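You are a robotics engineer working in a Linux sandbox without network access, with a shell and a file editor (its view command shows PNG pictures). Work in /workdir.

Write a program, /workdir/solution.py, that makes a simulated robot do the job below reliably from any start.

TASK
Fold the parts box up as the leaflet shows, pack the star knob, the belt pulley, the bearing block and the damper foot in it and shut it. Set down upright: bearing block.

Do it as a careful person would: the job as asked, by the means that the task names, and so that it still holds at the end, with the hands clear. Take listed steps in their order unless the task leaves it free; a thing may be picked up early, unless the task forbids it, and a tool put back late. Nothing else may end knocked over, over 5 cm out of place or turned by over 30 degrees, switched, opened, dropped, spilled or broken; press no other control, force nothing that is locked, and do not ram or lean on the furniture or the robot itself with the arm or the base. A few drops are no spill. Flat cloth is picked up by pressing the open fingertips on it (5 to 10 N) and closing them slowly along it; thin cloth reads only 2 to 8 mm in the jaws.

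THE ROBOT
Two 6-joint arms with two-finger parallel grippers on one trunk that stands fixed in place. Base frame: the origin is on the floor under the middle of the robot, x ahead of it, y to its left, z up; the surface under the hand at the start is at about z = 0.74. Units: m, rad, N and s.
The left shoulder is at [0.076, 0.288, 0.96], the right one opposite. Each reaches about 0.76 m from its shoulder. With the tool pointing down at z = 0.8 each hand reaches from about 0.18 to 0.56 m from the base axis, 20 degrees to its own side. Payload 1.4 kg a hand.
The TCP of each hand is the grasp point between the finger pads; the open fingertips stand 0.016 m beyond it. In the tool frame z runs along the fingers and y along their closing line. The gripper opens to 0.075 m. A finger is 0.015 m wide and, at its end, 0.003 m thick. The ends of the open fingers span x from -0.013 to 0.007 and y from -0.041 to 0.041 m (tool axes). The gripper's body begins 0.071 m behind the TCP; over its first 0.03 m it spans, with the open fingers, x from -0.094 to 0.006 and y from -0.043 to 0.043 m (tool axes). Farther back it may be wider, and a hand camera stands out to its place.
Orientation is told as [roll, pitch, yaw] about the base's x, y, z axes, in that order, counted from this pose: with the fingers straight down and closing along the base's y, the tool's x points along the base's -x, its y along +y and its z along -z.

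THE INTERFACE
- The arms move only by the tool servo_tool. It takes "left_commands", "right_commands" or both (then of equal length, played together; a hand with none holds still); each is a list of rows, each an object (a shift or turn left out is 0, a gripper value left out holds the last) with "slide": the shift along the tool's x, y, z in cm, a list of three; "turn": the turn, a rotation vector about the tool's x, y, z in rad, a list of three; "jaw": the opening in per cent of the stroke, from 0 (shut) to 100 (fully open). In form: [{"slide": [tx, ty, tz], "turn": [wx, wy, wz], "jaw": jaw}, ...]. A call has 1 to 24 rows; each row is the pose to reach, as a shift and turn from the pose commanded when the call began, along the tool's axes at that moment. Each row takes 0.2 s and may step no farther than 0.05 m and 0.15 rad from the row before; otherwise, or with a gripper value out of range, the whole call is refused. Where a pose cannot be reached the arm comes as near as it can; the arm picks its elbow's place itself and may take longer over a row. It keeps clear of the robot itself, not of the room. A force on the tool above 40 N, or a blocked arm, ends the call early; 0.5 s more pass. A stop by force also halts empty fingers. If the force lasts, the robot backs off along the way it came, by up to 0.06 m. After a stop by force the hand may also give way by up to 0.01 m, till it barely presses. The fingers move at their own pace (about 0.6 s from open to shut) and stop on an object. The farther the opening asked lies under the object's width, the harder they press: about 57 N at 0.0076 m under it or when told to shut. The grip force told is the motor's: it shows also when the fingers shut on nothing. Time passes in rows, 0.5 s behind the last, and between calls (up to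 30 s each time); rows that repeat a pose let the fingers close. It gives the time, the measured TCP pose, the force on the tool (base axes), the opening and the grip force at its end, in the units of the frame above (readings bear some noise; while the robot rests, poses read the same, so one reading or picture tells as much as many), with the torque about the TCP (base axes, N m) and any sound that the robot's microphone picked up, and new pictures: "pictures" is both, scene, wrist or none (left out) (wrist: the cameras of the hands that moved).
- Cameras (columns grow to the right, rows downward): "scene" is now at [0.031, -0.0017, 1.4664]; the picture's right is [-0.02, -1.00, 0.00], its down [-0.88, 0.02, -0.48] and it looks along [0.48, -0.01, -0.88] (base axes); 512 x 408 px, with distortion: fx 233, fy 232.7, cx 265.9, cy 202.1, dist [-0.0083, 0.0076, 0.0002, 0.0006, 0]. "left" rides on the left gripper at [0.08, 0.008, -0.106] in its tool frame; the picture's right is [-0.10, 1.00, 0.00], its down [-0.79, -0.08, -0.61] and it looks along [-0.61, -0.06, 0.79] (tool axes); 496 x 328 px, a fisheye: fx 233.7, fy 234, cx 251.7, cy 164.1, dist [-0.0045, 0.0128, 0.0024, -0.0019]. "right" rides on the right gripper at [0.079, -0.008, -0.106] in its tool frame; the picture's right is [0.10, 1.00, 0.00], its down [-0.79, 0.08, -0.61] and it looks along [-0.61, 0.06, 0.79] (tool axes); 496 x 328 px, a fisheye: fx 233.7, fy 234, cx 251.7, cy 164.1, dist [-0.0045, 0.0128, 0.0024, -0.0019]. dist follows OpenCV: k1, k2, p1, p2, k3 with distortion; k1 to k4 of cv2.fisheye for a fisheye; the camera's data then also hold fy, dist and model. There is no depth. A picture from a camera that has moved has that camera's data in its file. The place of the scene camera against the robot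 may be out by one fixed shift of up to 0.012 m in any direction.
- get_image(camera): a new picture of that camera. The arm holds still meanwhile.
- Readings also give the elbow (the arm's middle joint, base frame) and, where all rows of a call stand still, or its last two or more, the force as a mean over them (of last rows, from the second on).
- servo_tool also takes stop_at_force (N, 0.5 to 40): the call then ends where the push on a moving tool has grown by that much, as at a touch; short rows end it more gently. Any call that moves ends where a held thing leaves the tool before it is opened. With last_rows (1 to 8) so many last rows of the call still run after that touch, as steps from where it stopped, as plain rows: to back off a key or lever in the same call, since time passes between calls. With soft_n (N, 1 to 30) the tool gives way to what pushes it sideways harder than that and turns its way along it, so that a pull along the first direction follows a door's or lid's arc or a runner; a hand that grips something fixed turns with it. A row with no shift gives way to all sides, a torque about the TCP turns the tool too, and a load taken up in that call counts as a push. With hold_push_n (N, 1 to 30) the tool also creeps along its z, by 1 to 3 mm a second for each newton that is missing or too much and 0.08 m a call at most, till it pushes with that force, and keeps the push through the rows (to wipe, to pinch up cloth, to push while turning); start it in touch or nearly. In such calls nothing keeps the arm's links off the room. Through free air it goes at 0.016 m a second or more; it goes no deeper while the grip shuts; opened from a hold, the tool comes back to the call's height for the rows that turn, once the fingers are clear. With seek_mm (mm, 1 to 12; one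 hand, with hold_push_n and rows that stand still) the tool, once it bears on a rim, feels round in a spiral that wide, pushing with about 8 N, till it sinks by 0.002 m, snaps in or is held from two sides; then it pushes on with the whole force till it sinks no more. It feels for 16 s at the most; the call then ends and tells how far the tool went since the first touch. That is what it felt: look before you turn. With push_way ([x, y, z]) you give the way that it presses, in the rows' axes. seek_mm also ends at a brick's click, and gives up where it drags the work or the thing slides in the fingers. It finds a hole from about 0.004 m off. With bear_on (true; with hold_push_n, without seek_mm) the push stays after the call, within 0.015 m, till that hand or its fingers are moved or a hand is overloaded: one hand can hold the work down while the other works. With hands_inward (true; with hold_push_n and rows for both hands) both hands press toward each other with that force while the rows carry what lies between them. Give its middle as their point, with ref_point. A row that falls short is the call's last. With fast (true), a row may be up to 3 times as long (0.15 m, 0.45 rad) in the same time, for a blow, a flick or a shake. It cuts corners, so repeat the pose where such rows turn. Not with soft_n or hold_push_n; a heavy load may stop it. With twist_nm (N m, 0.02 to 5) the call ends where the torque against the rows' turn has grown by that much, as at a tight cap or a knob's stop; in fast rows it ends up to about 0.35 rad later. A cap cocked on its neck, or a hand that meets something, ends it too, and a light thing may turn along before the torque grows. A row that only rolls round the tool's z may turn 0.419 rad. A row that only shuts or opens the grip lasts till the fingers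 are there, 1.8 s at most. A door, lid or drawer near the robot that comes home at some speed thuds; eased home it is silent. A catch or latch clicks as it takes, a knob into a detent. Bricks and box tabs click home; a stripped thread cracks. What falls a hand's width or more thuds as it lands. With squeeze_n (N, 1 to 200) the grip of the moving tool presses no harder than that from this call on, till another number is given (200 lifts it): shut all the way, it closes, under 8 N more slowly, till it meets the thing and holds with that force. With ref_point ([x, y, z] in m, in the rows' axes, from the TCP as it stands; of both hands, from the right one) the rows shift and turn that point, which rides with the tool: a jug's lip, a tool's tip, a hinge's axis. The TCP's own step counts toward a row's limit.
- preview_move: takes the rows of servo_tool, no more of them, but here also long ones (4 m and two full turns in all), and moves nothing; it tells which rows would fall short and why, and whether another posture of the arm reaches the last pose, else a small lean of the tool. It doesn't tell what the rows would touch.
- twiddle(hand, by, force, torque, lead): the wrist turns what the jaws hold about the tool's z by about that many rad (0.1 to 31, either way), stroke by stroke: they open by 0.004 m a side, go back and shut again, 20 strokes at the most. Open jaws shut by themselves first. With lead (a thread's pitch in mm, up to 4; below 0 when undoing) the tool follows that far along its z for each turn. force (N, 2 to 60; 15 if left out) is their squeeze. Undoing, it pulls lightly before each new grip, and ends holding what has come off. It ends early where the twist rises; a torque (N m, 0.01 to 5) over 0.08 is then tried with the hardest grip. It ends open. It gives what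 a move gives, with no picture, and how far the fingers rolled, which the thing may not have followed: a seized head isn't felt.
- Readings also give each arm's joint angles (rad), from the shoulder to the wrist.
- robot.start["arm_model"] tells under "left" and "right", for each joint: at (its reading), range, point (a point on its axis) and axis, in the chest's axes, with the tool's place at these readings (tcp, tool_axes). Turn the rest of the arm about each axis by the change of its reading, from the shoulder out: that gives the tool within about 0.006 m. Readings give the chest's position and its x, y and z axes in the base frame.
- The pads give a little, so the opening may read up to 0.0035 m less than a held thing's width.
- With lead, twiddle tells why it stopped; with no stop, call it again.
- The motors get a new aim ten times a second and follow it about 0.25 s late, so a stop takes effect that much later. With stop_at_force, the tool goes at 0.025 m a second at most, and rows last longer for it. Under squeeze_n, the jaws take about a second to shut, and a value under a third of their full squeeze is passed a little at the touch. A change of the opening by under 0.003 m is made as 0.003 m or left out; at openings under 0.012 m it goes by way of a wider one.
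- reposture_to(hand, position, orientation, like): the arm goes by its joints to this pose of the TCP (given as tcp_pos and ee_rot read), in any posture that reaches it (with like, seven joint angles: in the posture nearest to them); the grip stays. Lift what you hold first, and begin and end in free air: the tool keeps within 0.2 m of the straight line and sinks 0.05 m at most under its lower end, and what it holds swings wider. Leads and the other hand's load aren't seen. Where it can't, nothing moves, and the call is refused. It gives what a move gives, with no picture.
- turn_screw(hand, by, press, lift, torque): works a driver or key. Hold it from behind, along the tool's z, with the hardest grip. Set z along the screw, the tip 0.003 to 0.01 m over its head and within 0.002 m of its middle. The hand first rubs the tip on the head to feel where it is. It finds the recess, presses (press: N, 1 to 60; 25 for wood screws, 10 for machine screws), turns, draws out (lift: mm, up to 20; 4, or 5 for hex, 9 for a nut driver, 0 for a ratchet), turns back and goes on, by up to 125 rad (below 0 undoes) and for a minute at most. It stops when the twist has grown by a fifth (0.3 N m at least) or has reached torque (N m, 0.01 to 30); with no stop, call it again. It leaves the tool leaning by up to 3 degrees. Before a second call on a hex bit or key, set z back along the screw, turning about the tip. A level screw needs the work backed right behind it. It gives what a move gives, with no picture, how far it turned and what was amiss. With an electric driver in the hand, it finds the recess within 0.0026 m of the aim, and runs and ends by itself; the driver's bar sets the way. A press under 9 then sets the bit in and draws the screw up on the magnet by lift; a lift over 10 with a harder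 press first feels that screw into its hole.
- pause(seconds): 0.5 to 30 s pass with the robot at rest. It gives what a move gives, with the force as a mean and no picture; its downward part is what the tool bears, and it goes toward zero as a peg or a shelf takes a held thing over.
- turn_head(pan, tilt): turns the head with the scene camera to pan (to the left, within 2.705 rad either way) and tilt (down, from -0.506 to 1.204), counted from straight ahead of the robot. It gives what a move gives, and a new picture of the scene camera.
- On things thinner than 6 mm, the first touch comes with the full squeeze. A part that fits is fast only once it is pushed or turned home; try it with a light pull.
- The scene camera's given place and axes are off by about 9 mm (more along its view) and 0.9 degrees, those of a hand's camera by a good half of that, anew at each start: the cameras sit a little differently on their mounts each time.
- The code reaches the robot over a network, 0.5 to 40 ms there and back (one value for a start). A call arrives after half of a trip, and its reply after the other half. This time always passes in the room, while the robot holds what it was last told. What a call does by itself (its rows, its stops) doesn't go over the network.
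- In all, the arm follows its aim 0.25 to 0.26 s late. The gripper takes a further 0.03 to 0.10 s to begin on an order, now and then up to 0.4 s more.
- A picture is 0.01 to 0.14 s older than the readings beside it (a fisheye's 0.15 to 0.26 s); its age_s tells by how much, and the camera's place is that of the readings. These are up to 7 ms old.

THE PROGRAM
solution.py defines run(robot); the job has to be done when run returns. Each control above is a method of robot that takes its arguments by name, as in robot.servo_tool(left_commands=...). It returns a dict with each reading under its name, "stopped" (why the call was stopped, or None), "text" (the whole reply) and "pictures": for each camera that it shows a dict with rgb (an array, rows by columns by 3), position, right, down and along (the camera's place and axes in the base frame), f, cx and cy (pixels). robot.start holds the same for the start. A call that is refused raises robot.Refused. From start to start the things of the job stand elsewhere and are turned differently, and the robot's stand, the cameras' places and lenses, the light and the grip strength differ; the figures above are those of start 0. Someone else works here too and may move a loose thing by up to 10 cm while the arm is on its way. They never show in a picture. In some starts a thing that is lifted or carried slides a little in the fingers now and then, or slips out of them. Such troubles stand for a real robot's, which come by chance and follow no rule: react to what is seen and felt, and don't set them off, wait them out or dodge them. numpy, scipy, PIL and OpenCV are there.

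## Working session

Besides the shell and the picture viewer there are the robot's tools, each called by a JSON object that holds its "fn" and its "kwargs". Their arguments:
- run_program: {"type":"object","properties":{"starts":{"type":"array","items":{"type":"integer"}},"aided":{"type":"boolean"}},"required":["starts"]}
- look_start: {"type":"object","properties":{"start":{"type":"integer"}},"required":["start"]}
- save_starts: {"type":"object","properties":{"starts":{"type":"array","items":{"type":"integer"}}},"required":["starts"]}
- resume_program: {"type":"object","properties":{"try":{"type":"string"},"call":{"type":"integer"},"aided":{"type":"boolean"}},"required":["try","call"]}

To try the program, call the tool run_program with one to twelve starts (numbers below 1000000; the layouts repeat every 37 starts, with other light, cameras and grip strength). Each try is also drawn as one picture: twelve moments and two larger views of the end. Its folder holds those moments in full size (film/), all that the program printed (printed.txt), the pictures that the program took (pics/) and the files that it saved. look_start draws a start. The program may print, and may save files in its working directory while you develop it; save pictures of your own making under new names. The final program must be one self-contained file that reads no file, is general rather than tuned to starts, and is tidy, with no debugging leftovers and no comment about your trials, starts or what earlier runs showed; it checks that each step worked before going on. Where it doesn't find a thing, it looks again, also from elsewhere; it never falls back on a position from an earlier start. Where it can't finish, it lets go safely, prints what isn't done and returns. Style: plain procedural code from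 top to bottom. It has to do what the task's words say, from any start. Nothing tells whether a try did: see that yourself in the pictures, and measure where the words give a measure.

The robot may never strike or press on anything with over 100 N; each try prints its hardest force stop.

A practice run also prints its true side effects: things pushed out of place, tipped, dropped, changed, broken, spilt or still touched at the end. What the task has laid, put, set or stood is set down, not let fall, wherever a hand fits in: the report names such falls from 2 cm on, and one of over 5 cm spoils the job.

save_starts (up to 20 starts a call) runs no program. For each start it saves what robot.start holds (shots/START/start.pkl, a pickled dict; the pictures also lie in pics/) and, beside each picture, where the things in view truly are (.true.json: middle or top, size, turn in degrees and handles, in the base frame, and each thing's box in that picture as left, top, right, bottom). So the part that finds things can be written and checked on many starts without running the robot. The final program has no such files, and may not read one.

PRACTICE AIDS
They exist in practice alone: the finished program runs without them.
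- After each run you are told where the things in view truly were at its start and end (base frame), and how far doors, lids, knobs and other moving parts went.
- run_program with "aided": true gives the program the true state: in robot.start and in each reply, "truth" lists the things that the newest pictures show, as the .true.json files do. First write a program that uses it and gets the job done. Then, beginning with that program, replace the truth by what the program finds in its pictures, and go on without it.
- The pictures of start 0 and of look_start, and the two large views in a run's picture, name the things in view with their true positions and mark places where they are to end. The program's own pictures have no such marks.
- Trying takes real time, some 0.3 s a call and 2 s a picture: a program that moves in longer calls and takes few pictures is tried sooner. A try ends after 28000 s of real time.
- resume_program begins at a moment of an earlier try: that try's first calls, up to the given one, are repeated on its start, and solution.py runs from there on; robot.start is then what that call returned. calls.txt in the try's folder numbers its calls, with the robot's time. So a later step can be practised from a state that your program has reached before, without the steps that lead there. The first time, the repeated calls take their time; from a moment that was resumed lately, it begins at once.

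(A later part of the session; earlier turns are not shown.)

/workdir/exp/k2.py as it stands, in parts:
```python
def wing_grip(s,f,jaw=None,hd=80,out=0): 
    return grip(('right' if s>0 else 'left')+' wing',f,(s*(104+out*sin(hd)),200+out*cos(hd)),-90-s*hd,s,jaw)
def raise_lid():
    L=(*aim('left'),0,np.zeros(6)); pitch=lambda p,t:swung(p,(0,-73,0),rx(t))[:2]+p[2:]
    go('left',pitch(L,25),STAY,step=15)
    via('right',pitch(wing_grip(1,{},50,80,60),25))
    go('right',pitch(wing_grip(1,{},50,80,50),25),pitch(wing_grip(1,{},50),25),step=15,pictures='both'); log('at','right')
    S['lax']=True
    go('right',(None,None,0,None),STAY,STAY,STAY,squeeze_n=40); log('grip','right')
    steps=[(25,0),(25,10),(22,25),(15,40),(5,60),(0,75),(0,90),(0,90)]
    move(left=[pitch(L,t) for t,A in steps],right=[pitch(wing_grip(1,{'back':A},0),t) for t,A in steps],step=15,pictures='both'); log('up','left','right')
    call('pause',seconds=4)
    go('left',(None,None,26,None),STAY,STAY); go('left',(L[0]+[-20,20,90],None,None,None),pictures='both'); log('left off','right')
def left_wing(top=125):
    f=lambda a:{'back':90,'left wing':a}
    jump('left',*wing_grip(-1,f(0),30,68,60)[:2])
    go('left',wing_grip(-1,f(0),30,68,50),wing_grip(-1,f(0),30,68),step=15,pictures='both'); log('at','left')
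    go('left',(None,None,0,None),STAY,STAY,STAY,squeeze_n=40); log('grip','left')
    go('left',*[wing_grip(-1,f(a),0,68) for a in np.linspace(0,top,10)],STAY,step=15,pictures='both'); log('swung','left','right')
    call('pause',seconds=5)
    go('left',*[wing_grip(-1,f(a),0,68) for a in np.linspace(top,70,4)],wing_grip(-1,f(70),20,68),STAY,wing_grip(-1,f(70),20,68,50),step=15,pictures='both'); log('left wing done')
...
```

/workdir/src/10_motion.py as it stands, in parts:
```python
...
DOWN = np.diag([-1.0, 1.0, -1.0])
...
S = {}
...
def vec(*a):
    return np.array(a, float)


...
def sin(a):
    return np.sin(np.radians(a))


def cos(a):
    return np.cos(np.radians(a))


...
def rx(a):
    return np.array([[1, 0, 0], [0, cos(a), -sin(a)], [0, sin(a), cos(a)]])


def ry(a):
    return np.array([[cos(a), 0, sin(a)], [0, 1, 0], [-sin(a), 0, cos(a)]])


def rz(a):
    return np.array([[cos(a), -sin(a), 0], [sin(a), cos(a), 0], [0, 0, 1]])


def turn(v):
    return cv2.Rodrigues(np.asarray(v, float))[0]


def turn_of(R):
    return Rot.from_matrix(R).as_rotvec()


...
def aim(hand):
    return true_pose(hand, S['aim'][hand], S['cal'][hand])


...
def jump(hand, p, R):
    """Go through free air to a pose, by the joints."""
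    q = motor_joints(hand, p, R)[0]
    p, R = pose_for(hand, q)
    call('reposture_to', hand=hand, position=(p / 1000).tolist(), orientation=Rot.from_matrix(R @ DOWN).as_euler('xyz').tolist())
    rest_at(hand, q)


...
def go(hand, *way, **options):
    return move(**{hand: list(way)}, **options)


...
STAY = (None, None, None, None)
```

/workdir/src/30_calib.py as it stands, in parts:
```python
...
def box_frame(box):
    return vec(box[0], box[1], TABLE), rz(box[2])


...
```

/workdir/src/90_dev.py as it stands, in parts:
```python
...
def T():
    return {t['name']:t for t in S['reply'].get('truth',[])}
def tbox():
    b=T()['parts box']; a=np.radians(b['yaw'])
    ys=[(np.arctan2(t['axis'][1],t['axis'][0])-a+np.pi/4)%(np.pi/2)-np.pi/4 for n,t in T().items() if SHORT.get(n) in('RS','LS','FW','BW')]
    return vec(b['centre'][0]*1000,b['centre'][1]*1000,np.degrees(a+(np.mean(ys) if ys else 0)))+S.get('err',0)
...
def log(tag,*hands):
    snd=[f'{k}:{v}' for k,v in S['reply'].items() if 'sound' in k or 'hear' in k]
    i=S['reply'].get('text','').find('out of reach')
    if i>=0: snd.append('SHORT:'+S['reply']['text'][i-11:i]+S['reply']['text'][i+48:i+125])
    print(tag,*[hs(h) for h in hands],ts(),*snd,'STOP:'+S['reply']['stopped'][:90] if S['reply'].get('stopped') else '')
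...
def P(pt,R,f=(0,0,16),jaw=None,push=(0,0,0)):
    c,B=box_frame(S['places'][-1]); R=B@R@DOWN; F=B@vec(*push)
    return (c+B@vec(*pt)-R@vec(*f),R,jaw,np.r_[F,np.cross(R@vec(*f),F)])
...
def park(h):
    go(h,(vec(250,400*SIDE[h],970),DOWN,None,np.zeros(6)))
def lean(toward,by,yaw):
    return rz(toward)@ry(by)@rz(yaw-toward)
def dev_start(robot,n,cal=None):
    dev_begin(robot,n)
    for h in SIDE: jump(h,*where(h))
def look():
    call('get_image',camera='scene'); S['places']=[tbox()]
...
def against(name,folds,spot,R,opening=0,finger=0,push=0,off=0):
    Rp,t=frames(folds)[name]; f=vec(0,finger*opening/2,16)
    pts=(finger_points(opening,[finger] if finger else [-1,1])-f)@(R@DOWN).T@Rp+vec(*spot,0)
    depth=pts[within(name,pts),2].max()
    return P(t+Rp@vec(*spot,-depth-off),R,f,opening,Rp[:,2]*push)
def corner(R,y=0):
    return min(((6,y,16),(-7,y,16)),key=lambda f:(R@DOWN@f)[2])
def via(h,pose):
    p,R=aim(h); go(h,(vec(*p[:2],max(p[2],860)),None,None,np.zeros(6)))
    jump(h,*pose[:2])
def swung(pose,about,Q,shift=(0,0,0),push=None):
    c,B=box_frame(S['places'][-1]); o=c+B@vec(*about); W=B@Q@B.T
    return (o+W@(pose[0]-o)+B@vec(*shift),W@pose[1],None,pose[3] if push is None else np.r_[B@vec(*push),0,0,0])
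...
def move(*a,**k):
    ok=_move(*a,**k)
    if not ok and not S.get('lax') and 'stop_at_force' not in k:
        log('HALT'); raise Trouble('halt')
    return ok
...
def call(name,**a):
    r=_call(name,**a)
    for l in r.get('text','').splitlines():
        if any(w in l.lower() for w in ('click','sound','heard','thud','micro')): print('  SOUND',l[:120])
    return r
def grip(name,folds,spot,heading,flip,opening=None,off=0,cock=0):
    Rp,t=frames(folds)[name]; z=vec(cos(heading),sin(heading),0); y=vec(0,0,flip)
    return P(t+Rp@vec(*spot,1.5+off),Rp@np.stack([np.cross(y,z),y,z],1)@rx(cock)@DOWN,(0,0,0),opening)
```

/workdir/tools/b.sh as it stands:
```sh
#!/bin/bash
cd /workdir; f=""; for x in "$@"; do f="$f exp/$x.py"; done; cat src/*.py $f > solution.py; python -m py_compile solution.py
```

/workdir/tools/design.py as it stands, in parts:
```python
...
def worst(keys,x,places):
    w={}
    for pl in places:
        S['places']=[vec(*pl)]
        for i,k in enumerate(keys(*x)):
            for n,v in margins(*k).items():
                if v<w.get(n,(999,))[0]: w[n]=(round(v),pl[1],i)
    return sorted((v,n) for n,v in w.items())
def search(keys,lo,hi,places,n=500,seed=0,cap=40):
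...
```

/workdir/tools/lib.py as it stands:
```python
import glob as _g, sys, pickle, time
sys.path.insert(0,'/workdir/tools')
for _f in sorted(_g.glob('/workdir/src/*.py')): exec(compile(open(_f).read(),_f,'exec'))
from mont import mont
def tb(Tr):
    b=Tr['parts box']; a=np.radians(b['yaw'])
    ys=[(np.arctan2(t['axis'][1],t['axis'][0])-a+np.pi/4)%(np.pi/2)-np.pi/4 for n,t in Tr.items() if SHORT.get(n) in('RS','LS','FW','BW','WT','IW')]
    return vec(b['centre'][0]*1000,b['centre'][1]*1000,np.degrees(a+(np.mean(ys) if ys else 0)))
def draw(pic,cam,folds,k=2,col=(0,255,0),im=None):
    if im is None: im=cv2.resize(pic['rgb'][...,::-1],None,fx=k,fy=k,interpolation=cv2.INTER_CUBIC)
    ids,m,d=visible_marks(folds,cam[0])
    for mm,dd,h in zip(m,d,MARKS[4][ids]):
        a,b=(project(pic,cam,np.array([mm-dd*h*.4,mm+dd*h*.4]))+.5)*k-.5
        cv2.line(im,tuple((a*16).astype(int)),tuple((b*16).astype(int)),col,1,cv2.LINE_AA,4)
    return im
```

View /workdir/v/a.png

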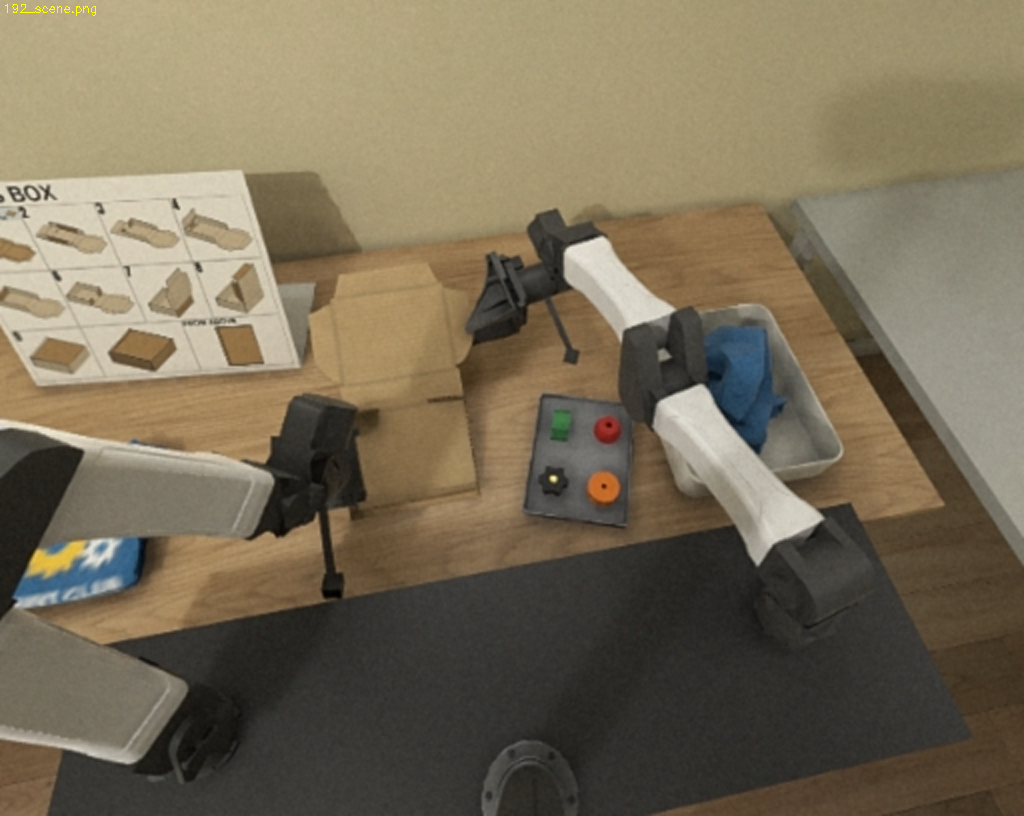

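```bash
cd /workdir; cat > tools/d5.py <<'E'
from design import *
F={'left side':90,'right side':90,'left front ear':90,'right front ear':90,'front':90,'rim':90,'inner':90,'left back ear':90,'right back ear':90}
exec(open('/workdir/exp/k2.py').read())
def keys(a,b,yaw,Y0,pitch,hy,by,hd,pw):
    L=P((-86.5,hy,26),rx(by)@rz(90),(0,0,0),jaw=3); out=[]
    R0=turn(np.radians([a,b,0]))@rz(yaw)
    G=wing_grip(1,{'back':90},20,hd); R1=box_frame(S['places'][-1])[1].T@G[1]@DOWN
    for t,A,X in ((pitch,0,150),(pitch,0,98),(0,25,98),(0,50,95),(0,75,92),(0,90,90)):
        u=(A/90)**pw; R=R0@turn(turn_of(R0.T@R1)*u); f={**F,'back':A}
        R=rx(-t)@R; j=60-40*u
        p=against('right wing',f,(min(X,98),Y0+(200-Y0)*u),R,j,-1); p=(p[0]+[0,min(98-X,0),0],*p[1:])
        if t: out.append(({h:swung(q,(0,-73,0),rx(t))[:2]+q[2:] for h,q in (('left',L),('right',p))},))
        out.append(({'left':L,'right':p},f,{'right':['right wing'],'left':['left side']}) if not t else out[-1])
    return out
if __name__=='__main__':
    search(keys,(-20,25,50,165,12,-40,-10,55,.5),(45,60,130,200,20,30,25,75,2),[(370,y,-90) for y in (50,150,240)],500,int(sys.argv[1]))
    print(G[1] if 0 else '',(rz(90)@DOWN)[:,1])
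E
cd tools; time (python d5.py 1 > /tmp/a & python d5.py 2 > /tmp/b; wait); cat /tmp/a /tmp/b
```

```text
[ 34.  45.  63. 183.  12. -33.   5.  74.   2.] [((15, 50, 7), 'r:lid'), ((26, 50, 0), 'lplate'), ((29, 50, 7), 'rq5'), ((35, 240, 7), 'l:left wing')]
 [-1.  0.  0.]
[ 30.  49.  50. 180.  12.  -5.  23.  75.   2.] [((16, 50, 7), 'r:lid'), ((27, 50, 7), 'rq5'), ((32, 240, 3), 'lplate'), ((34, 50, 4), 'rtable')]
 [-1.  0.  0.]
real	0m36.311s
user	1m11.519s
sys	0m0.100s
```

```bash
cd /workdir; python - <<'E'
s=open('exp/k2.py').read()
a=s.index('def raise_lid'); b=s.index('def left_wing')
s=s[:a]+'''def raise_lid(hd=72):
    L=(*aim('left'),0,np.zeros(6)); pitch=lambda p,t:swung(p,(0,-73,0),rx(t))[:2]+p[2:]
    R0=turn(np.radians([32,46,0]))@rz(60); R1=box_frame(S['places'][-1])[1].T@wing_grip(1,{'back':90},20,hd)[1]@DOWN
    def fork(t,A,out=0,off=0):
        u=(A/90)**2; R=rx(-t)@R0@turn(turn_of(R0.T@R1)*u)
        p=against('right wing',{'back':A},(96-8*u,182+15*u),R,60-40*u,-1,min(A/10,1.5),off)
        return pitch((p[0]+[0,-out,0],*p[1:]),t)
    go('left',pitch(L,12),STAY,step=15)
    p=fork(12,0,45,6); via('right',(p[0]+[0,0,60],*p[1:]))
    go('right',p,fork(12,0,0,6),step=15,pictures='both'); log('at','right')
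    steps=[(12,0),(12,8),(6,18),(0,30),(0,45),(0,60),(0,70),(0,80),(0,90)]
    move(left=[pitch(L,t) for t,A in steps],right=[fork(t,A) for t,A in steps],step=15,pictures='both'); log('up','left','right')
    S['lax']=True
    go('right',wing_grip(1,{'back':90},14,hd)); go('right',(None,None,0,None),STAY,STAY,STAY,squeeze_n=40); log('grip','right')
    call('pause',seconds=4)
    go('left',(None,None,26,None),STAY,STAY); go('left',(L[0]+[-20,20,90],None,None,None),pictures='both'); log('left off','right')
'''+s[b:]
open('exp/k2.py','w').write(s)
E
tools/b.sh k0 k2
```

```text
(no output)
```

{"fn": "resume_program", "kwargs": {"try": "045_start32", "call": 144, "aided": true}}

```text
start 32: the program ran to its end; ended at 320 s after 20 calls; force stops 0; side effects: order box right dust is still touched; picture: runs/047_start32/film.png
truly, at the start (base frame, m): parts box middle [0.428, 0.115, 0.741], turned -88.0 degrees; star knob middle [0.292, -0.097, 0.756], turned -109.0 degrees; parts box inside top [0.43, 0.115, 0.743], turned -88.0 degrees; belt pulley middle [0.269, -0.165, 0.755], turned -109.0 degrees; bearing block middle [0.385, -0.129, 0.758], turned -19.0 degrees; damper foot middle [0.362, -0.197, 0.756], turned -109.0 degrees; order tray middle [0.328, -0.147, 0.747], turned -109.0 degrees; parts box wall top middle [0.31, 0.111, 0.741], turned to -0.0 degrees (shut 90.0, open 0.0); parts box front wall middle [0.335, 0.112, 0.741], turned to -0.0 degrees (shut 90.0, open 0.0); parts box inner wall middle [0.285, 0.111, 0.741], turned to 0.0 degrees (shut 90.0, open 0.0); parts box right front ear middle [0.336, 0.004, 0.741], turned to -0.0 degrees (shut 90.0, open 0.0); parts box left front ear middle [0.33, 0.22, 0.741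], turned to -0.0 degrees (shut 90.0, open 0.0); parts box right side middle [0.431, 0.007, 0.741], turned to 0.0 degrees (shut 90.0, open 0.0); parts box left side middle [0.425, 0.223, 0.741], turned to 0.0 degrees (shut 90.0, open 0.0); parts box back wall middle [0.521, 0.117, 0.741], turned to -0.0 degrees (shut 90.0, open 0.0); parts box right back ear middle [0.523, 0.009, 0.741], turned to 0.0 degrees (shut 90.0, open 0.0)
truly, at the end (base frame, m): parts box middle [0.366, 0.092, 0.745], turned -89.0 degrees; star knob middle [0.292, -0.097, 0.756], turned -109.0 degrees; parts box inside top [0.368, 0.092, 0.747], turned -89.0 degrees; belt pulley middle [0.269, -0.165, 0.755], turned -109.0 degrees; bearing block middle [0.385, -0.129, 0.758], turned -19.0 degrees; damper foot middle [0.362, -0.197, 0.756], turned -109.0 degrees; parts box right lid wing middle [0.445, -0.002, 0.861], turned to 0.4 degrees (shut 90.0, open 0.0); parts box left lid wing middle [0.427, 0.183, 0.856], turned to 72.4 degrees (shut 90.0, open 0.0); parts box lid middle [0.444, 0.096, 0.856], turned to 8.7 degrees (shut 90.0, open 0.0); parts box right back ear middle [0.436, 0.032, 0.769], turned to 88.9 degrees (shut 90.0, open 0.0); parts box right side middle [0.367, 0.006, 0.769], turned to 89.9 degrees (shut 90.0, open 0.0); parts box left side middle [0.364, 0.178, 0.765], turned to 91.8 degrees (shut 90.0, open 0.0); parts box lid flap middle [0.444, 0.098, 0.939], turned to -1.4 degrees (shut 90.0, open 0.0); parts box left back ear middle [0.433, 0.155, 0.766], turned to 89.2 degrees (shut 90.0, open 0.0); parts box back wall middle [0.441, 0.094, 0.768], turned to 80.4 degrees (shut 90.0, open 0.0); parts box wall top middle [0.297, 0.092, 0.787], turned to 89.1 degrees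 (shut 90.0, open 0.0)
truly, parts that move: parts box wall top turns from 90 (shut) to 0 (open) degrees: -0 at the start, -0 to 89.1 on the way, 89.1 at the end; parts box front wall turns from 90 (shut) to 0 (open) degrees: -0 at the start, -0 to 89.3 on the way, 89.3 at the end; parts box inner wall turns from 90 (shut) to 0 (open) degrees: 0 at the start, 0 to 90 on the way, 90 at the end; parts box right front ear turns from 90 (shut) to 0 (open) degrees: -0 at the start, -0 to -0 on the way, -0 at the end; parts box left front ear turns from 90 (shut) to 0 (open) degrees: -0 at the start, -0 to -0 on the way, -0 at the end; parts box right side turns from 90 (shut) to 0 (open) degrees: 0 at the start, 0 to 89.9 on the way, 89.9 at the end; parts box left side turns from 90 (shut) to 0 (open) degrees: 0 at the start, 0 to 91.8 on the way, 91.8 at the end; parts box back wall turns from 90 (shut) to 0 (open) degrees: -0 at the start, -0.8 to 81.4 on the way, 80.4 at the end
at r e[ 0.6 -1.4  0.5] F[ 2 -3  1] g60 [370 97 -89 z756 t12] RS90 LS90 RBE85 LBE86 FW89 WT89 BW-1 
up l e[ 1.8 -1.6  0.5] F[ 0 -2  2] g2 r e[ 1.   1.3 -2.9] F[-1  4 -2] g20 [367 92 -91 z747 t3] RS90 LS92 RBE89 LBE89 FW89 WT89 IW90 LID8 RW3 
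grip r e[ 0.6  1.8 -2.2] F[-1  2  0] g2 [367 94 -91 z745 t2] RS90 LS92 RBE89 LBE89 FW89 WT89 IW90 LID9 FL-4 RW-1 
left off r e[ 0.3  0.9 -1.5] F[0 0 0] g2 [368 96 -92 z745 t2] RS90 LS92 RBE89 FW89 WT89 IW90 LID9 FL-1 RW-2 
at l e[-0.9 -0.6  0.4] F[-1  3 -2] g30 [367 96 -92 z745 t2] RS90 LS92 RBE89 LBE89 WT89 BW80 LID9 FL-1 RW-2 
grip l e[ 0.1 -1.   2. ] F[-2  2  0] g2 [364 93 -89 z745 t2] RS90 LS92 RBE89 LBE89 WT89 BW80 LID9 FL-1 
swung l e[0.8 2.4 1.5] F[-4 -1  4] g2 r e[ 1.7  4.3 -2. ] F[3 2 0] g2 [372 89 -88 z745 t2] RS90 LS92 RBE89 LBE89 WT89 BW81 LID11 FL-1 LW125 RW1 
left wing done [366 92 -89 z745 t2] RS90 LS92 RBE89 LBE89 WT89 BW80 LID9 FL-1 LW72
```

```bash
cd /workdir; cat > exp/k3.py <<'E'
def flap_grip(f,jaw=None,out=0,X=-35,hd=30):
    return grip('flap',f,(X-out*sin(hd),270+out*cos(hd)),-90+hd,-1,jaw)
def right_wing(top=115,hd=72):
    f=lambda a:{'back':82,'lid':8,'right wing':a}
    p=aim('left'); go('left',(p[0]+[-30,40,70],None,None,None))
    jump('left',*flap_grip(f(0),30,55)[:2])
    go('left',flap_grip(f(0),30,45),flap_grip(f(0),30),step=15,pictures='both'); log('at','left')
    S['lax']=True
    go('left',(None,None,0,None),STAY,STAY,STAY,squeeze_n=40); log('grip','left')
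    go('right',*[wing_grip(1,{'back':90,'right wing':a},0,hd) for a in np.linspace(0,top,10)],STAY,step=15,pictures='both'); log('swung','left','right')
    call('pause',seconds=5)
    f=lambda a:{'back':90,'right wing':a}
    go('right',*[wing_grip(1,f(a),0,hd) for a in np.linspace(top,65,4)],wing_grip(1,f(65),20,hd),STAY,wing_grip(1,f(65),20,hd,50),step=15,pictures='both'); log('right wing done')
    park('right')
def flap(top=120):
    steps=[dict(back=82-30*t,lid=8-8*t,flap=top*t) for t in np.linspace(0,1,10)]
    go('left',*[flap_grip(f,0) for f in steps],STAY,step=15,pictures='both'); log('flap','left')
    call('pause',seconds=5)
    f=dict(back=52,flap=70)
    go('left',flap_grip({**f,'flap':95},0),flap_grip(f,0),flap_grip(f,24),STAY,flap_grip(f,24,50),step=15,pictures='both'); log('flap done')
    park('left'); look(); log('end')
def run(robot):
    dev_start(robot,32); S['places']=[vec(372,96,-89)]
    S['jaw']['right']=0
    right_wing(); flap()
E
tools/b.sh k0 k2 k3; cat > tools/d6.py <<'E'
from design import *
F={'left side':90,'right side':90,'left front ear':90,'right front ear':90,'front':90,'rim':90,'inner':90,'left back ear':90,'right back ear':90,'left wing':72}
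exec(open('/workdir/exp/k2.py').read()); exec(open('/workdir/exp/k3.py').read())
for X,hd in ((-35,30),(-45,40),(-45,20)):
  print(worst(lambda:[({'left':flap_grip({'back':90},4,0,X,hd),'right':wing_grip(1,{'back':90,'right wing':a},4,72,o)},{**F,'back':90,'right wing':a},{'left':['flap'],'right':['right wing']}) for a,o in ((0,0),(60,0),(115,0),(65,50))],(),[(372,96,-89)])[:4])
  fs=[dict(F,back=82-30*t,lid=8-8*t,flap=120*t) for t in np.linspace(0,1,5)]
  print(worst(lambda:[({'left':flap_grip(f,4,0,X,hd)},f,{'left':['flap']}) for f in fs],(),[(372,96,-89)])[:4])
E
cd tools; python d6.py; tail -1 ../runs/047_start32/calls.txt
```

```text
[((-8, 96, 2), 'arms'), ((-1, 96, 2), 'r:lid'), ((18, 96, 3), 'l:lid'), ((25, 96, 2), 'rq5')]
[((1, 96, 4), 'lq4'), ((3, 96, 4), 'l:lid'), ((68, 96, 0), 'lreach'), ((68, 96, 3), 'lq6')]
[((-1, 96, 2), 'r:lid'), ((3, 96, 2), 'arms'), ((18, 96, 0), 'l:lid'), ((25, 96, 2), 'rq5')]
[((-2, 96, 4), 'lq4'), ((4, 96, 4), 'l:lid'), ((63, 96, 3), 'lq6'), ((77, 96, 4), 'ltable')]
[((-7, 96, 2), 'arms'), ((-1, 96, 2), 'r:lid'), ((18, 96, 0), 'l:lid'), ((25, 96, 2), 'rq5')]
[((4, 96, 4), 'l:lid'), ((4, 96, 4), 'lq4'), ((56, 96, 0), 'lreach'), ((71, 96, 3), 'lq6')]
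164 319.6 s servo_tool
```

```bash
cd /workdir; sed -i 's/X=-35,hd=30/X=-42,hd=38/' exp/k3.py; tools/b.sh k0 k2 k3
```

```text
(no output)
```

{"fn": "resume_program", "kwargs": {"try": "047_start32", "call": 164, "aided": true}}

```text
start 32: the program ran to its end; ended at 363 s after 15 calls; force stops 0; side effects: none; picture: runs/048_start32/film.png
truly, at the start (base frame, m): parts box middle [0.428, 0.115, 0.741], turned -88.0 degrees; star knob middle [0.292, -0.097, 0.756], turned -109.0 degrees; parts box inside top [0.43, 0.115, 0.743], turned -88.0 degrees; belt pulley middle [0.269, -0.165, 0.755], turned -109.0 degrees; bearing block middle [0.385, -0.129, 0.758], turned -19.0 degrees; damper foot middle [0.362, -0.197, 0.756], turned -109.0 degrees; order tray middle [0.328, -0.147, 0.747], turned -109.0 degrees; parts box wall top middle [0.31, 0.111, 0.741], turned to -0.0 degrees (shut 90.0, open 0.0); parts box front wall middle [0.335, 0.112, 0.741], turned to -0.0 degrees (shut 90.0, open 0.0); parts box inner wall middle [0.285, 0.111, 0.741], turned to 0.0 degrees (shut 90.0, open 0.0); parts box right front ear middle [0.336, 0.004, 0.741], turned to -0.0 degrees (shut 90.0, open 0.0); parts box left front ear middle [0.33, 0.22, 0.741], turned to -0.0 degrees (shut 90.0, open 0.0); parts box right side middle [0.431, 0.007, 0.741], turned to 0.0 degrees (shut 90.0, open 0.0); parts box left side middle [0.425, 0.223, 0.741], turned to 0.0 degrees (shut 90.0, open 0.0); parts box back wall middle [0.521, 0.117, 0.741], turned to -0.0 degrees (shut 90.0, open 0.0); parts box right back ear middle [0.523, 0.009, 0.741], turned to 0.0 degrees (shut 90.0, open 0.0)
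truly, at the end (base frame, m): parts box middle [0.37, 0.097, 0.741], turned -88.0 degrees; star knob middle [0.292, -0.097, 0.756], turned -109.0 degrees; parts box inside top [0.372, 0.097, 0.743], turned -88.0 degrees; belt pulley middle [0.269, -0.165, 0.755], turned -109.0 degrees; bearing block middle [0.385, -0.129, 0.758], turned -19.0 degrees; damper foot middle [0.362, -0.197, 0.756], turned -109.0 degrees; blue t-shirt middle [0.388, -0.399, 0.777], its own corners (two of the hem, then the upper outer ends) [[0.364, -0.428, 0.745], [0.375, -0.369, 0.745], [0.358, -0.31, 0.745], [0.434, -0.445, 0.745]], the middle of its top edge [0.402, -0.372, 0.804], 19% lying open; shirt basket middle [0.38, -0.39, 0.77], turned -90.0 degrees; folded blue t-shirt middle [0.355, 0.545, 0.771], turned -89.0 degrees; folded blue t-shirt middle [0.365, 0.549, 0.75], turned -91.0 degrees; parts box left side middle [0.367, 0.183, 0.763], turned to 91.8 degrees (shut 90.0, open 0.0); order tray middle [0.328, -0.147, 0.747], turned -109.0 degrees; parts box wall top middle [0.302, 0.094, 0.785], turned to 89.1 degrees (shut 90.0, open 0.0); parts box left back ear middle [0.437, 0.161, 0.762], turned to 87.7 degrees (shut 90.0, open 0.0); parts box left lid wing middle [0.514, 0.19, 0.825], turned to 72.4 degrees (shut 90.0, open 0.0); parts box front wall middle [0.299, 0.094, 0.763], turned to 89.3 degrees (shut 90.0, open 0.0)
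truly, parts that move: parts box wall top turns from 90 (shut) to 0 (open) degrees: -0 at the start, -0 to 89.1 on the way, 89.1 at the end; parts box front wall turns from 90 (shut) to 0 (open) degrees: -0 at the start, -0 to 89.3 on the way, 89.3 at the end; parts box inner wall turns from 90 (shut) to 0 (open) degrees: 0 at the start, 0 to 90 on the way, 90 at the end; parts box right front ear turns from 90 (shut) to 0 (open) degrees: -0 at the start, -0 to -0 on the way, -0 at the end; parts box left front ear turns from 90 (shut) to 0 (open) degrees: -0 at the start, -0 to -0 on the way, -0 at the end; parts box right side turns from 90 (shut) to 0 (open) degrees: 0 at the start, 0 to 89.9 on the way, 89.9 at the end; parts box left side turns from 90 (shut) to 0 (open) degrees: 0 at the start, 0 to 91.8 on the way, 91.8 at the end; parts box back wall turns from 90 (shut) to 0 (open) degrees: -0 at the start, -0.8 to 81.4 on the way, 39.7 at the end
at l e[ 0.6 -0.8  0.5] F[0 1 0] g30 [365 92 -89 z745 t2] RS90 LS92 RBE89 LBE89 WT89 BW80 LID9 FL-1 LW72 
grip l e[ 1.  -4.2 -1. ] F[-1 -2  0] g2 [366 91 -89 z745 t2] RS90 LS92 RBE89 LBE89 WT89 BW80 LID9 FL-1 LW72 RW1 
swung l e[-2.6 -0.8 -2.3] F[-1  0 -1] g2 r e[ 0.6 -0.3 -2.2] F[4 0 0] g2 [369 99 -88 z743 t1] RS90 RBE89 LBE89 FW89 WT89 IW90 BW79 LID10 LW72 RW114 
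right wing done [360 97 -88 z744 t1] RS90 RBE89 LBE89 WT89 IW90 BW77 LID8 FL4 LW72 RW66 
flap l e[ 0.8  1.3 12.6] F[ 0 -1  5] g2 [390 98 -90] RS90 LS92 RBE87 LBE88 BW56 LID7 FL112 LW72 RW66 
flap done [370 97 -88] LS92 RBE86 LBE88 BW40 FL65 LW72 RW66 
end [370 97 -88] LS92 LBE88 FW89 WT89 LW72
```

```bash
cd /workdir
cat > exp/k4.py <<'E'
def pusher(A,push=1.5,off=0,back=None):
    u=np.clip((A-45)/60,0,1); v=np.clip((A-100)/50,0,1)
    R=turn(np.radians([28-33*u+10*v,50+5*u-15*v,0]))@rz(65+25*u)
    b=min(A,86) if back is None else back
    return against('lid',{'back':b,'lid':A-b},(62-30*v,200+20*u),R,0,0,push,off)
def edge_holder(z=0,push=0,out=0):
    R=lean(180,60,90)
    return P((-76-out,-35,45+z),R,(0,0,16),0,(0,0,-push))
def tucker(Y,z):
    return P((-30,Y,z),ry(-35)@lean(-90,15,0),(0,0,16),0)
def run(robot):
    dev_start(robot,32); look()
    via('left',edge_holder(60)); go('left',edge_holder(10),edge_holder(),edge_holder(0,12),step=10); log('hold','left')
    p=pusher(40,0,10); p=(p[0]+[0,-60,0],*p[1:]); go('right',(None,None,0,None)); via('right',p)
    go('right',pusher(40,0,10),pictures='both'); log('at','right')
    for a0,a1 in ((45,85),(90,120),(125,140)):
        go('right',*[pusher(a) for a in np.linspace(a0,a1,6)],step=15,pictures='both'); log(a1,'right')
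    go('left',edge_holder(5),edge_holder(20,0,50))
    go('right',pusher(147),pusher(155),step=10,pictures='both'); log(155,'right')
    jump('left',*tucker(-110,70)[:2]); go('left',tucker(-85,52),tucker(-58,52),step=8,pictures='both'); log('tuck','left')
    for a in (162,168,174):
        go('right',pusher(a,3),STAY,step=5,pictures='both'); log(a,'right','left')
    go('left',tucker(-110,70))
    for f in (5,10,20):
        go('right',pusher(178,f),STAY,step=5,pictures='both'); log(f,'right')
    call('pause',seconds=6)
    go('right',pusher(178,0),pusher(160,0),pusher(150,0,40),step=10,pictures='both'); log('off','right')
E
tools/b.sh k0 k4; cat > tools/d6.py <<'E'
from design import *
F={'left side':90,'right side':90,'left front ear':90,'right front ear':90,'front':90,'rim':90,'inner':90,'left back ear':90,'right back ear':90,'left wing':72,'right wing':66,'flap':65}
exec(open('/workdir/exp/k4.py').read())
fo=lambda A:{**F,'back':min(A,86),'lid':A-min(A,86)}
print(worst(lambda:[({'left':edge_holder(),'right':pusher(A)},fo(A),{'left':['left side'],'right':['lid']}) for A in (40,60,90,120,140)],(),[(372,96,-89)])[:5])
print(worst(lambda:[({'left':tucker(-58,52),'right':pusher(A)},fo(A),{'left':['flap'],'right':['lid']}) for A in (155,165,174)],(),[(372,96,-89)])[:5])
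E
cd tools; python d6.py; tail -1 ../runs/048_start32/calls.txt
```

```text
[((-15, 96, 0), 'r:right wing'), ((-12, 96, 4), 'l:left wing'), ((28, 96, 4), 'ltable'), ((38, 96, 4), 'r:flap'), ((43, 96, 0), 'rtable')]
[((-16, 96, 2), 'l:lid'), ((7, 96, 0), 'l:inner'), ((9, 96, 0), 'arms'), ((44, 96, 0), 'r:flap'), ((57, 96, 0), 'ltable')]
179 362.6 s get_image
```

```bash
cd /workdir; sed -i 's/(125,140)/(122,132)/; s/pusher(147),pusher(155)/pusher(140),pusher(147),pusher(155)/' exp/k4.py; tools/b.sh k0 k4
```

```text
(no output)
```

{"fn": "resume_program", "kwargs": {"try": "048_start32", "call": 179, "aided": true}}

```text
start 32: the program ran to its end; ended at 403 s after 26 calls; force stops 0; side effects: none; picture: runs/049_start32/film.png
truly, at the start (base frame, m): parts box middle [0.428, 0.115, 0.741], turned -88.0 degrees; star knob middle [0.292, -0.097, 0.756], turned -109.0 degrees; parts box inside top [0.43, 0.115, 0.743], turned -88.0 degrees; belt pulley middle [0.269, -0.165, 0.755], turned -109.0 degrees; bearing block middle [0.385, -0.129, 0.758], turned -19.0 degrees; damper foot middle [0.362, -0.197, 0.756], turned -109.0 degrees; order tray middle [0.328, -0.147, 0.747], turned -109.0 degrees; parts box wall top middle [0.31, 0.111, 0.741], turned to -0.0 degrees (shut 90.0, open 0.0); parts box front wall middle [0.335, 0.112, 0.741], turned to -0.0 degrees (shut 90.0, open 0.0); parts box inner wall middle [0.285, 0.111, 0.741], turned to 0.0 degrees (shut 90.0, open 0.0); parts box right front ear middle [0.336, 0.004, 0.741], turned to -0.0 degrees (shut 90.0, open 0.0); parts box left front ear middle [0.33, 0.22, 0.741], turned to -0.0 degrees (shut 90.0, open 0.0); parts box right side middle [0.431, 0.007, 0.741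], turned to 0.0 degrees (shut 90.0, open 0.0); parts box left side middle [0.425, 0.223, 0.741], turned to 0.0 degrees (shut 90.0, open 0.0); parts box back wall middle [0.521, 0.117, 0.741], turned to -0.0 degrees (shut 90.0, open 0.0); parts box right back ear middle [0.523, 0.009, 0.741], turned to 0.0 degrees (shut 90.0, open 0.0)
truly, at the end (base frame, m): parts box middle [0.201, 0.225, 0.741], turned -137.0 degrees; star knob middle [0.292, -0.097, 0.756], turned -109.0 degrees; parts box inside top [0.203, 0.224, 0.743], turned -137.0 degrees; belt pulley middle [0.269, -0.165, 0.755], turned -109.0 degrees; bearing block middle [0.385, -0.129, 0.758], turned -19.0 degrees; damper foot middle [0.362, -0.197, 0.756], turned -109.0 degrees; parts box lid flap middle [0.346, 0.07, 0.861], turned to 64.4 degrees (shut 90.0, open 0.0); parts box lid middle [0.311, 0.108, 0.805], turned to 0.0 degrees (shut 90.0, open 0.0); parts box back wall middle [0.262, 0.16, 0.754], turned to 35.6 degrees (shut 90.0, open 0.0); parts box right back ear middle [0.204, 0.131, 0.763], turned to 85.0 degrees (shut 90.0, open 0.0); parts box right lid wing middle [0.242, 0.052, 0.819], turned to 65.7 degrees (shut 90.0, open 0.0); parts box left back ear middle [0.294, 0.216, 0.762], turned to 87.5 degrees (shut 90.0, open 0.0); parts box left lid wing middle [0.37, 0.172, 0.819], turned to 72.4 degrees (shut 90.0, open 0.0); parts box right side middle [0.138, 0.166, 0.763], turned to 89.9 degrees (shut 90.0, open 0.0); parts box left side middle [0.264, 0.284, 0.763], turned to 91.8 degrees (shut 90.0, open 0.0); parts box wall top middle [0.155, 0.275, 0.785], turned to 89.1 degrees (shut 90.0, open 0.0)
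truly, parts that move: parts box wall top turns from 90 (shut) to 0 (open) degrees: -0 at the start, -0 to 89.1 on the way, 89.1 at the end; parts box front wall turns from 90 (shut) to 0 (open) degrees: -0 at the start, -0 to 89.3 on the way, 89.3 at the end; parts box inner wall turns from 90 (shut) to 0 (open) degrees: 0 at the start, 0 to 90 on the way, 90 at the end; parts box right front ear turns from 90 (shut) to 0 (open) degrees: -0 at the start, -0 to -0 on the way, -0 at the end; parts box left front ear turns from 90 (shut) to 0 (open) degrees: -0 at the start, -0 to -0 on the way, -0 at the end; parts box right side turns from 90 (shut) to 0 (open) degrees: 0 at the start, 0 to 89.9 on the way, 89.9 at the end; parts box left side turns from 90 (shut) to 0 (open) degrees: 0 at the start, 0 to 91.8 on the way, 91.8 at the end; parts box back wall turns from 90 (shut) to 0 (open) degrees: -0 at the start, -0 to 90.6 on the way, 35.6 at the end
hold l e[-2.  -0.4 -4.4] F[ 0 -2  8] g0 [370 97 -88] RS90 LS92 RBE86 LBE88 FW89 WT89 IW90 BW40 LW72 
at r e[-0.1 -1.  -0.2] F[ 2 -4  2] g0 [370 97 -88] LS92 RBE86 LBE88 FW89 WT89 BW40 FL64 LW72 RW66 
85 r e[-0.5 -1.6 -1.3] F[ 0  5 -1] g0 [365 92 -91 z750 t6] LS92 RBE89 LBE89 FW89 WT89 IW90 LID5 FL64 LW72 RW66 
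120 r e[ 0.6 -2.  -2.1] F[ 0  1 -1] g0 [330 92 -113] LS92 LBE89 FW89 WT89 IW90 BW85 LID6 FL64 LW72 RW66 
132 r e[ 1.6  0.1 -2.7] F[0 4 0] g0 [330 92 -113] LS92 LBE90 FW89 WT89 IW90 BW91 LID10 FL64 LW72 RW66 
155 r e[ 2.7 -2.4 -1.3] F[1 0 2] g0 [194 222 -137 z747 t4] LS92 RBE85 LBE88 WT89 IW90 BW36 LID-0 FL64 LW72 RW66 
tuck l e[-0.7 -4.4 -2.1] F[-1 -5  2] g0 [202 218 -135 z745 t3] RS90 LS92 RBE85 LBE88 IW90 BW36 LID2 FL64 LW72 RW66 
162 r e[ 4.9 -4.6 -5.8] F[2 0 1] g0 l e[-0.9 -4.2 -2.2] F[-1 -2  1] g0 [202 225 -137 z746 t3] RS90 LS92 RBE85 LBE88 IW90 BW35 FL64 LW72 RW66 
168 r e[ 5.7 -4.1 -5.8] F[0 0 1] g0 l e[-0.8 -4.1 -2.1] F[-1 -2  1] g0 [202 225 -137 z746 t3] RS90 LS92 RBE85 LBE88 IW90 BW35 FL64 LW72 RW66 
174 r e[ 5.2 -3.6 -5.6] F[1 0 0] g0 l e[-0.8 -4.  -2.1] F[-2 -2  0] g0 [202 225 -137 z746 t3] RS90 LS92 RBE85 LBE88 IW90 BW35 FL64 LW72 RW66 
5 r e[ 7.3 -4.7 -9.3] F[ 2 -2  0] g0 [201 225 -137] RS90 LS92 RBE85 LBE88 WT89 BW36 FL64 LW72 RW66 
10 r e[ 13.3  -8.4 -15.9] F[1 0 1] g0 [201 225 -137] RS90 LS92 RBE85 LBE88 WT89 BW36 FL64 LW72 RW66 
20 r e[ 27.7 -17.2 -30.3] F[0 0 1] g0 [201 225 -137] RS90 LS92 RBE85 LBE88 BW36 FL64 LW72 RW66 
off r e[-0.4  0.3  0.1] F[ 0 -1 -2] g0 [201 225 -137] RS90 LS92 RBE85 LBE88 WT89 BW36 FL64 LW72 RW66
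```

```bash
cd /workdir; python - <<'E'
s=open('exp/k4.py').read()
s=s.replace("P((-76-out,-35,45+z)","P((-78-out,-22,43+z)").replace("edge_holder(0,12)","edge_holder(0,26)").replace("(122,132)","(122,138)").replace("pusher(140),pusher(147)","pusher(142),pusher(147)")
s=s.replace("(62-30*v,200+20*u)","(62-45*v,200+25*u)")
s=s.replace("    go('left',edge_holder(5)","    if abs(tbox()-S['places'][-1]).max()>8: return\n    go('left',edge_holder(0),edge_holder(3,0,20)").replace("    jump('left',*tucker","    if abs(tbox()-S['places'][-1]).max()>10: return\n    jump('left',*tucker")
open('exp/k4.py','w').write(s)
E
tools/b.sh k0 k4
```

```text
(no output)
```

{"fn": "resume_program", "kwargs": {"try": "048_start32", "call": 179, "aided": true}}

```text
start 32: the program ran to its end; ended at 383 s after 15 calls; force stops 0; side effects: order box lid is still touched; picture: runs/050_start32/film.png
truly, at the start (base frame, m): parts box middle [0.428, 0.115, 0.741], turned -88.0 degrees; star knob middle [0.292, -0.097, 0.756], turned -109.0 degrees; parts box inside top [0.43, 0.115, 0.743], turned -88.0 degrees; belt pulley middle [0.269, -0.165, 0.755], turned -109.0 degrees; bearing block middle [0.385, -0.129, 0.758], turned -19.0 degrees; damper foot middle [0.362, -0.197, 0.756], turned -109.0 degrees; order tray middle [0.328, -0.147, 0.747], turned -109.0 degrees; parts box wall top middle [0.31, 0.111, 0.741], turned to -0.0 degrees (shut 90.0, open 0.0); parts box front wall middle [0.335, 0.112, 0.741], turned to -0.0 degrees (shut 90.0, open 0.0); parts box inner wall middle [0.285, 0.111, 0.741], turned to 0.0 degrees (shut 90.0, open 0.0); parts box right front ear middle [0.336, 0.004, 0.741], turned to -0.0 degrees (shut 90.0, open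 0.0); parts box left front ear middle [0.33, 0.22, 0.741], turned to -0.0 degrees (shut 90.0, open 0.0); parts box right side middle [0.431, 0.007, 0.741], turned to 0.0 degrees (shut 90.0, open 0.0); parts box left side middle [0.425, 0.223, 0.741], turned to 0.0 degrees (shut 90.0, open 0.0); parts box back wall middle [0.521, 0.117, 0.741], turned to -0.0 degrees (shut 90.0, open 0.0); parts box right back ear middle [0.523, 0.009, 0.741], turned to 0.0 degrees (shut 90.0, open 0.0)
truly, at the end (base frame, m): parts box middle [0.221, 0.128, 0.741], turned -111.0 degrees; star knob middle [0.292, -0.097, 0.756], turned -109.0 degrees; parts box inside top [0.223, 0.127, 0.743], turned -111.0 degrees; belt pulley middle [0.269, -0.165, 0.755], turned -109.0 degrees; bearing block middle [0.385, -0.129, 0.758], turned -19.0 degrees; damper foot middle [0.362, -0.197, 0.756], turned -109.0 degrees; parts box lid middle [0.329, 0.087, 0.84], turned to 21.7 degrees (shut 90.0, open 0.0); parts box left lid wing middle [0.346, 0.174, 0.847], turned to 71.3 degrees (shut 90.0, open 0.0); parts box lid flap middle [0.333, 0.086, 0.915], turned to 64.4 degrees (shut 90.0, open 0.0); parts box right lid wing middle [0.285, 0.009, 0.847], turned to 65.8 degrees (shut 90.0, open 0.0); parts box left back ear middle [0.307, 0.161, 0.762], turned to 88.2 degrees (shut 90.0, open 0.0); parts box back wall middle [0.3, 0.098, 0.759], turned to 53.0 degrees (shut 90.0, open 0.0); parts box left side middle [0.251, 0.208, 0.763], turned to 91.8 degrees (shut 90.0, open 0.0); parts box right back ear middle [0.264, 0.045, 0.763], turned to 86.8 degrees (shut 90.0, open 0.0); parts box right side middle [0.19, 0.047, 0.763], turned to 89.9 degrees (shut 90.0, open 0.0); parts box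 wall top middle [0.157, 0.152, 0.785], turned to 89.1 degrees (shut 90.0, open 0.0)
truly, parts that move: parts box wall top turns from 90 (shut) to 0 (open) degrees: -0 at the start, -0 to 89.1 on the way, 89.1 at the end; parts box front wall turns from 90 (shut) to 0 (open) degrees: -0 at the start, -0 to 89.3 on the way, 89.3 at the end; parts box inner wall turns from 90 (shut) to 0 (open) degrees: 0 at the start, 0 to 90 on the way, 90 at the end; parts box right front ear turns from 90 (shut) to 0 (open) degrees: -0 at the start, -0 to 89.5 on the way, 89.5 at the end; parts box left front ear turns from 90 (shut) to 0 (open) degrees: -0 at the start, -0 to -0 on the way, -0 at the end; parts box right side turns from 90 (shut) to 0 (open) degrees: 0 at the start, 0 to 89.9 on the way, 89.9 at the end; parts box left side turns from 90 (shut) to 0 (open) degrees: 0 at the start, 0 to 91.8 on the way, 91.8 at the end; parts box back wall turns from 90 (shut) to 0 (open) degrees: -0 at the start, -0 to 90.6 on the way, 53 at the end
hold l e[-1.  -1.1 -4. ] F[-2 -2 18] g0 [370 97 -88] RS90 LS92 RBE86 LBE88 FW89 WT89 BW40 LW72 
at r e[ 0.3 -1.  -0.4] F[ 2 -4  2] g0 [370 97 -88] LS92 RBE86 LBE88 FW89 WT89 BW40 FL64 LW72 RW66 
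85 r e[ 0.  -0.9 -2.1] F[ 0  5 -1] g0 [370 97 -88] LS92 RBE89 LBE89 FW89 WT89 IW90 LID6 FL64 LW72 RW66 
120 r e[-0.1 -0.3 -1.3] F[0 4 0] g0 [370 97 -88] LS92 LBE90 FW89 WT89 IW90 BW91 LID29 FL64 LW72 RW66 
138 r e[-2.   5.7  2.5] F[-1  5  2] g0 [370 97 -88] RS90 LS92 LBE90 FW89 WT89 IW90 LID43 FL64 LW72 RW66 
155 r e[ 2.2 -2.4 -2. ] F[0 0 2] g0 [221 128 -111] RS90 LS92 RBE87 LBE88 WT89 BW53 LID22 FL64 LW71 RW66
```

```bash
cd /workdir; python - <<'E'
s=open('exp/k4.py').read()
a=s.index('def edge_holder')
s=s[:a]+'''RH=turn(np.radians([32,-38,0]))@rz(45)
def rim_holder(z=0,push=0,out=0):
    return P((-30,-69-out,45+z),RH,corner(RH),0,(0,0,-push))
def tucker(Y,z):
    return P((-30,Y,z),RH,(0,0,16),0)
def moved(): return abs(tbox()-S['places'][-1]).max()>10
def run(robot):
    dev_start(robot,32); look()
    via('left',rim_holder(60)); go('left',rim_holder(10),rim_holder(),rim_holder(0,26),step=10); log('hold','left')
    p=pusher(40,0,10); p=(p[0]+[0,-60,0],*p[1:]); go('right',(None,None,0,None)); via('right',p)
    go('right',pusher(40,0,10))
    for a0,a1 in ((45,85),(90,120),(125,145),(148,156),(157,162)):
        go('right',*[pusher(a) for a in np.linspace(a0,a1,6)],step=15,pictures='both'); log(a1,'right')
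        if moved(): return
    go('left',rim_holder(0),rim_holder(3,0,25),tucker(-95,62),step=10,pictures='both'); log('off','left')
    if moved(): return
    go('left',tucker(-58,62),step=8,pictures='both'); log('tuck','left')
    for a in (166,170):
        go('right',pusher(a,4),STAY,step=5,pictures='both'); log(a,'right','left')
    go('left',tucker(-110,70))
    if moved(): return
    for f in (5,10,20):
        go('right',pusher(178,f),STAY,step=5,pictures='both'); log(f,'right')
    call('pause',seconds=6)
    go('right',pusher(178,0),pusher(165,0),pusher(160,0,40),step=10,pictures='both'); log('off','right')
'''
open('exp/k4.py','w').write(s)
E
tools/b.sh k0 k4; cat > tools/d6.py <<'E'
from design import *
F={'left side':90,'right side':90,'left front ear':90,'right front ear':90,'front':90,'rim':90,'inner':90,'left back ear':90,'right back ear':90,'left wing':72,'right wing':66,'flap':65}
exec(open('/workdir/exp/k4.py').read())
fo=lambda A:{**F,'back':min(A,86),'lid':A-min(A,86)}
print(worst(lambda:[({'left':rim_holder(),'right':pusher(A)},fo(A),{'left':['rim'],'right':['lid']}) for A in (40,60,90,120,140,160)],(),[(372,96,-89)])[:6])
print(worst(lambda:[({'left':tucker(y,62),'right':pusher(A)},fo(A),{'left':['flap'],'right':['lid']}) for y,A in ((-95,162),(-58,162),(-58,170),(-110,170))],(),[(372,96,-89)])[:5])
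E
cd tools; python d6.py
```

```text
[((-15, 96, 0), 'r:right wing'), ((-15, 96, 5), 'l:flap'), ((-4, 96, 0), 'l:front'), ((5, 96, 5), 'arms'), ((12, 96, 5), 'lplate'), ((23, 96, 5), 'ltable')]
[((-17, 96, 0), 'lplate'), ((-12, 96, 1), 'l:lid'), ((-2, 96, 1), 'arms'), ((32, 96, 0), 'r:flap'), ((35, 96, 0), 'ltable')]
```

```bash
cd /workdir; sed -i 's/\[32,-38,0\]/[22,-42,0]/; s/tucker(-110,70)/tucker(-95,75)/; s/(148,156),(157,162)/(148,154),(155,159)/' exp/k4.py; tools/b.sh k0 k4; cd tools; python d6.py
```

```text
[((-16, 96, 5), 'l:flap'), ((-15, 96, 0), 'r:right wing'), ((-3, 96, 2), 'l:front'), ((-1, 96, 5), 'arms'), ((25, 96, 0), 'lplate'), ((27, 96, 4), 'r:flap')]
[((-17, 96, 3), 'lplate'), ((-14, 96, 1), 'l:lid'), ((-7, 96, 1), 'arms'), ((32, 96, 0), 'r:flap'), ((41, 96, 0), 'ltable')]
```

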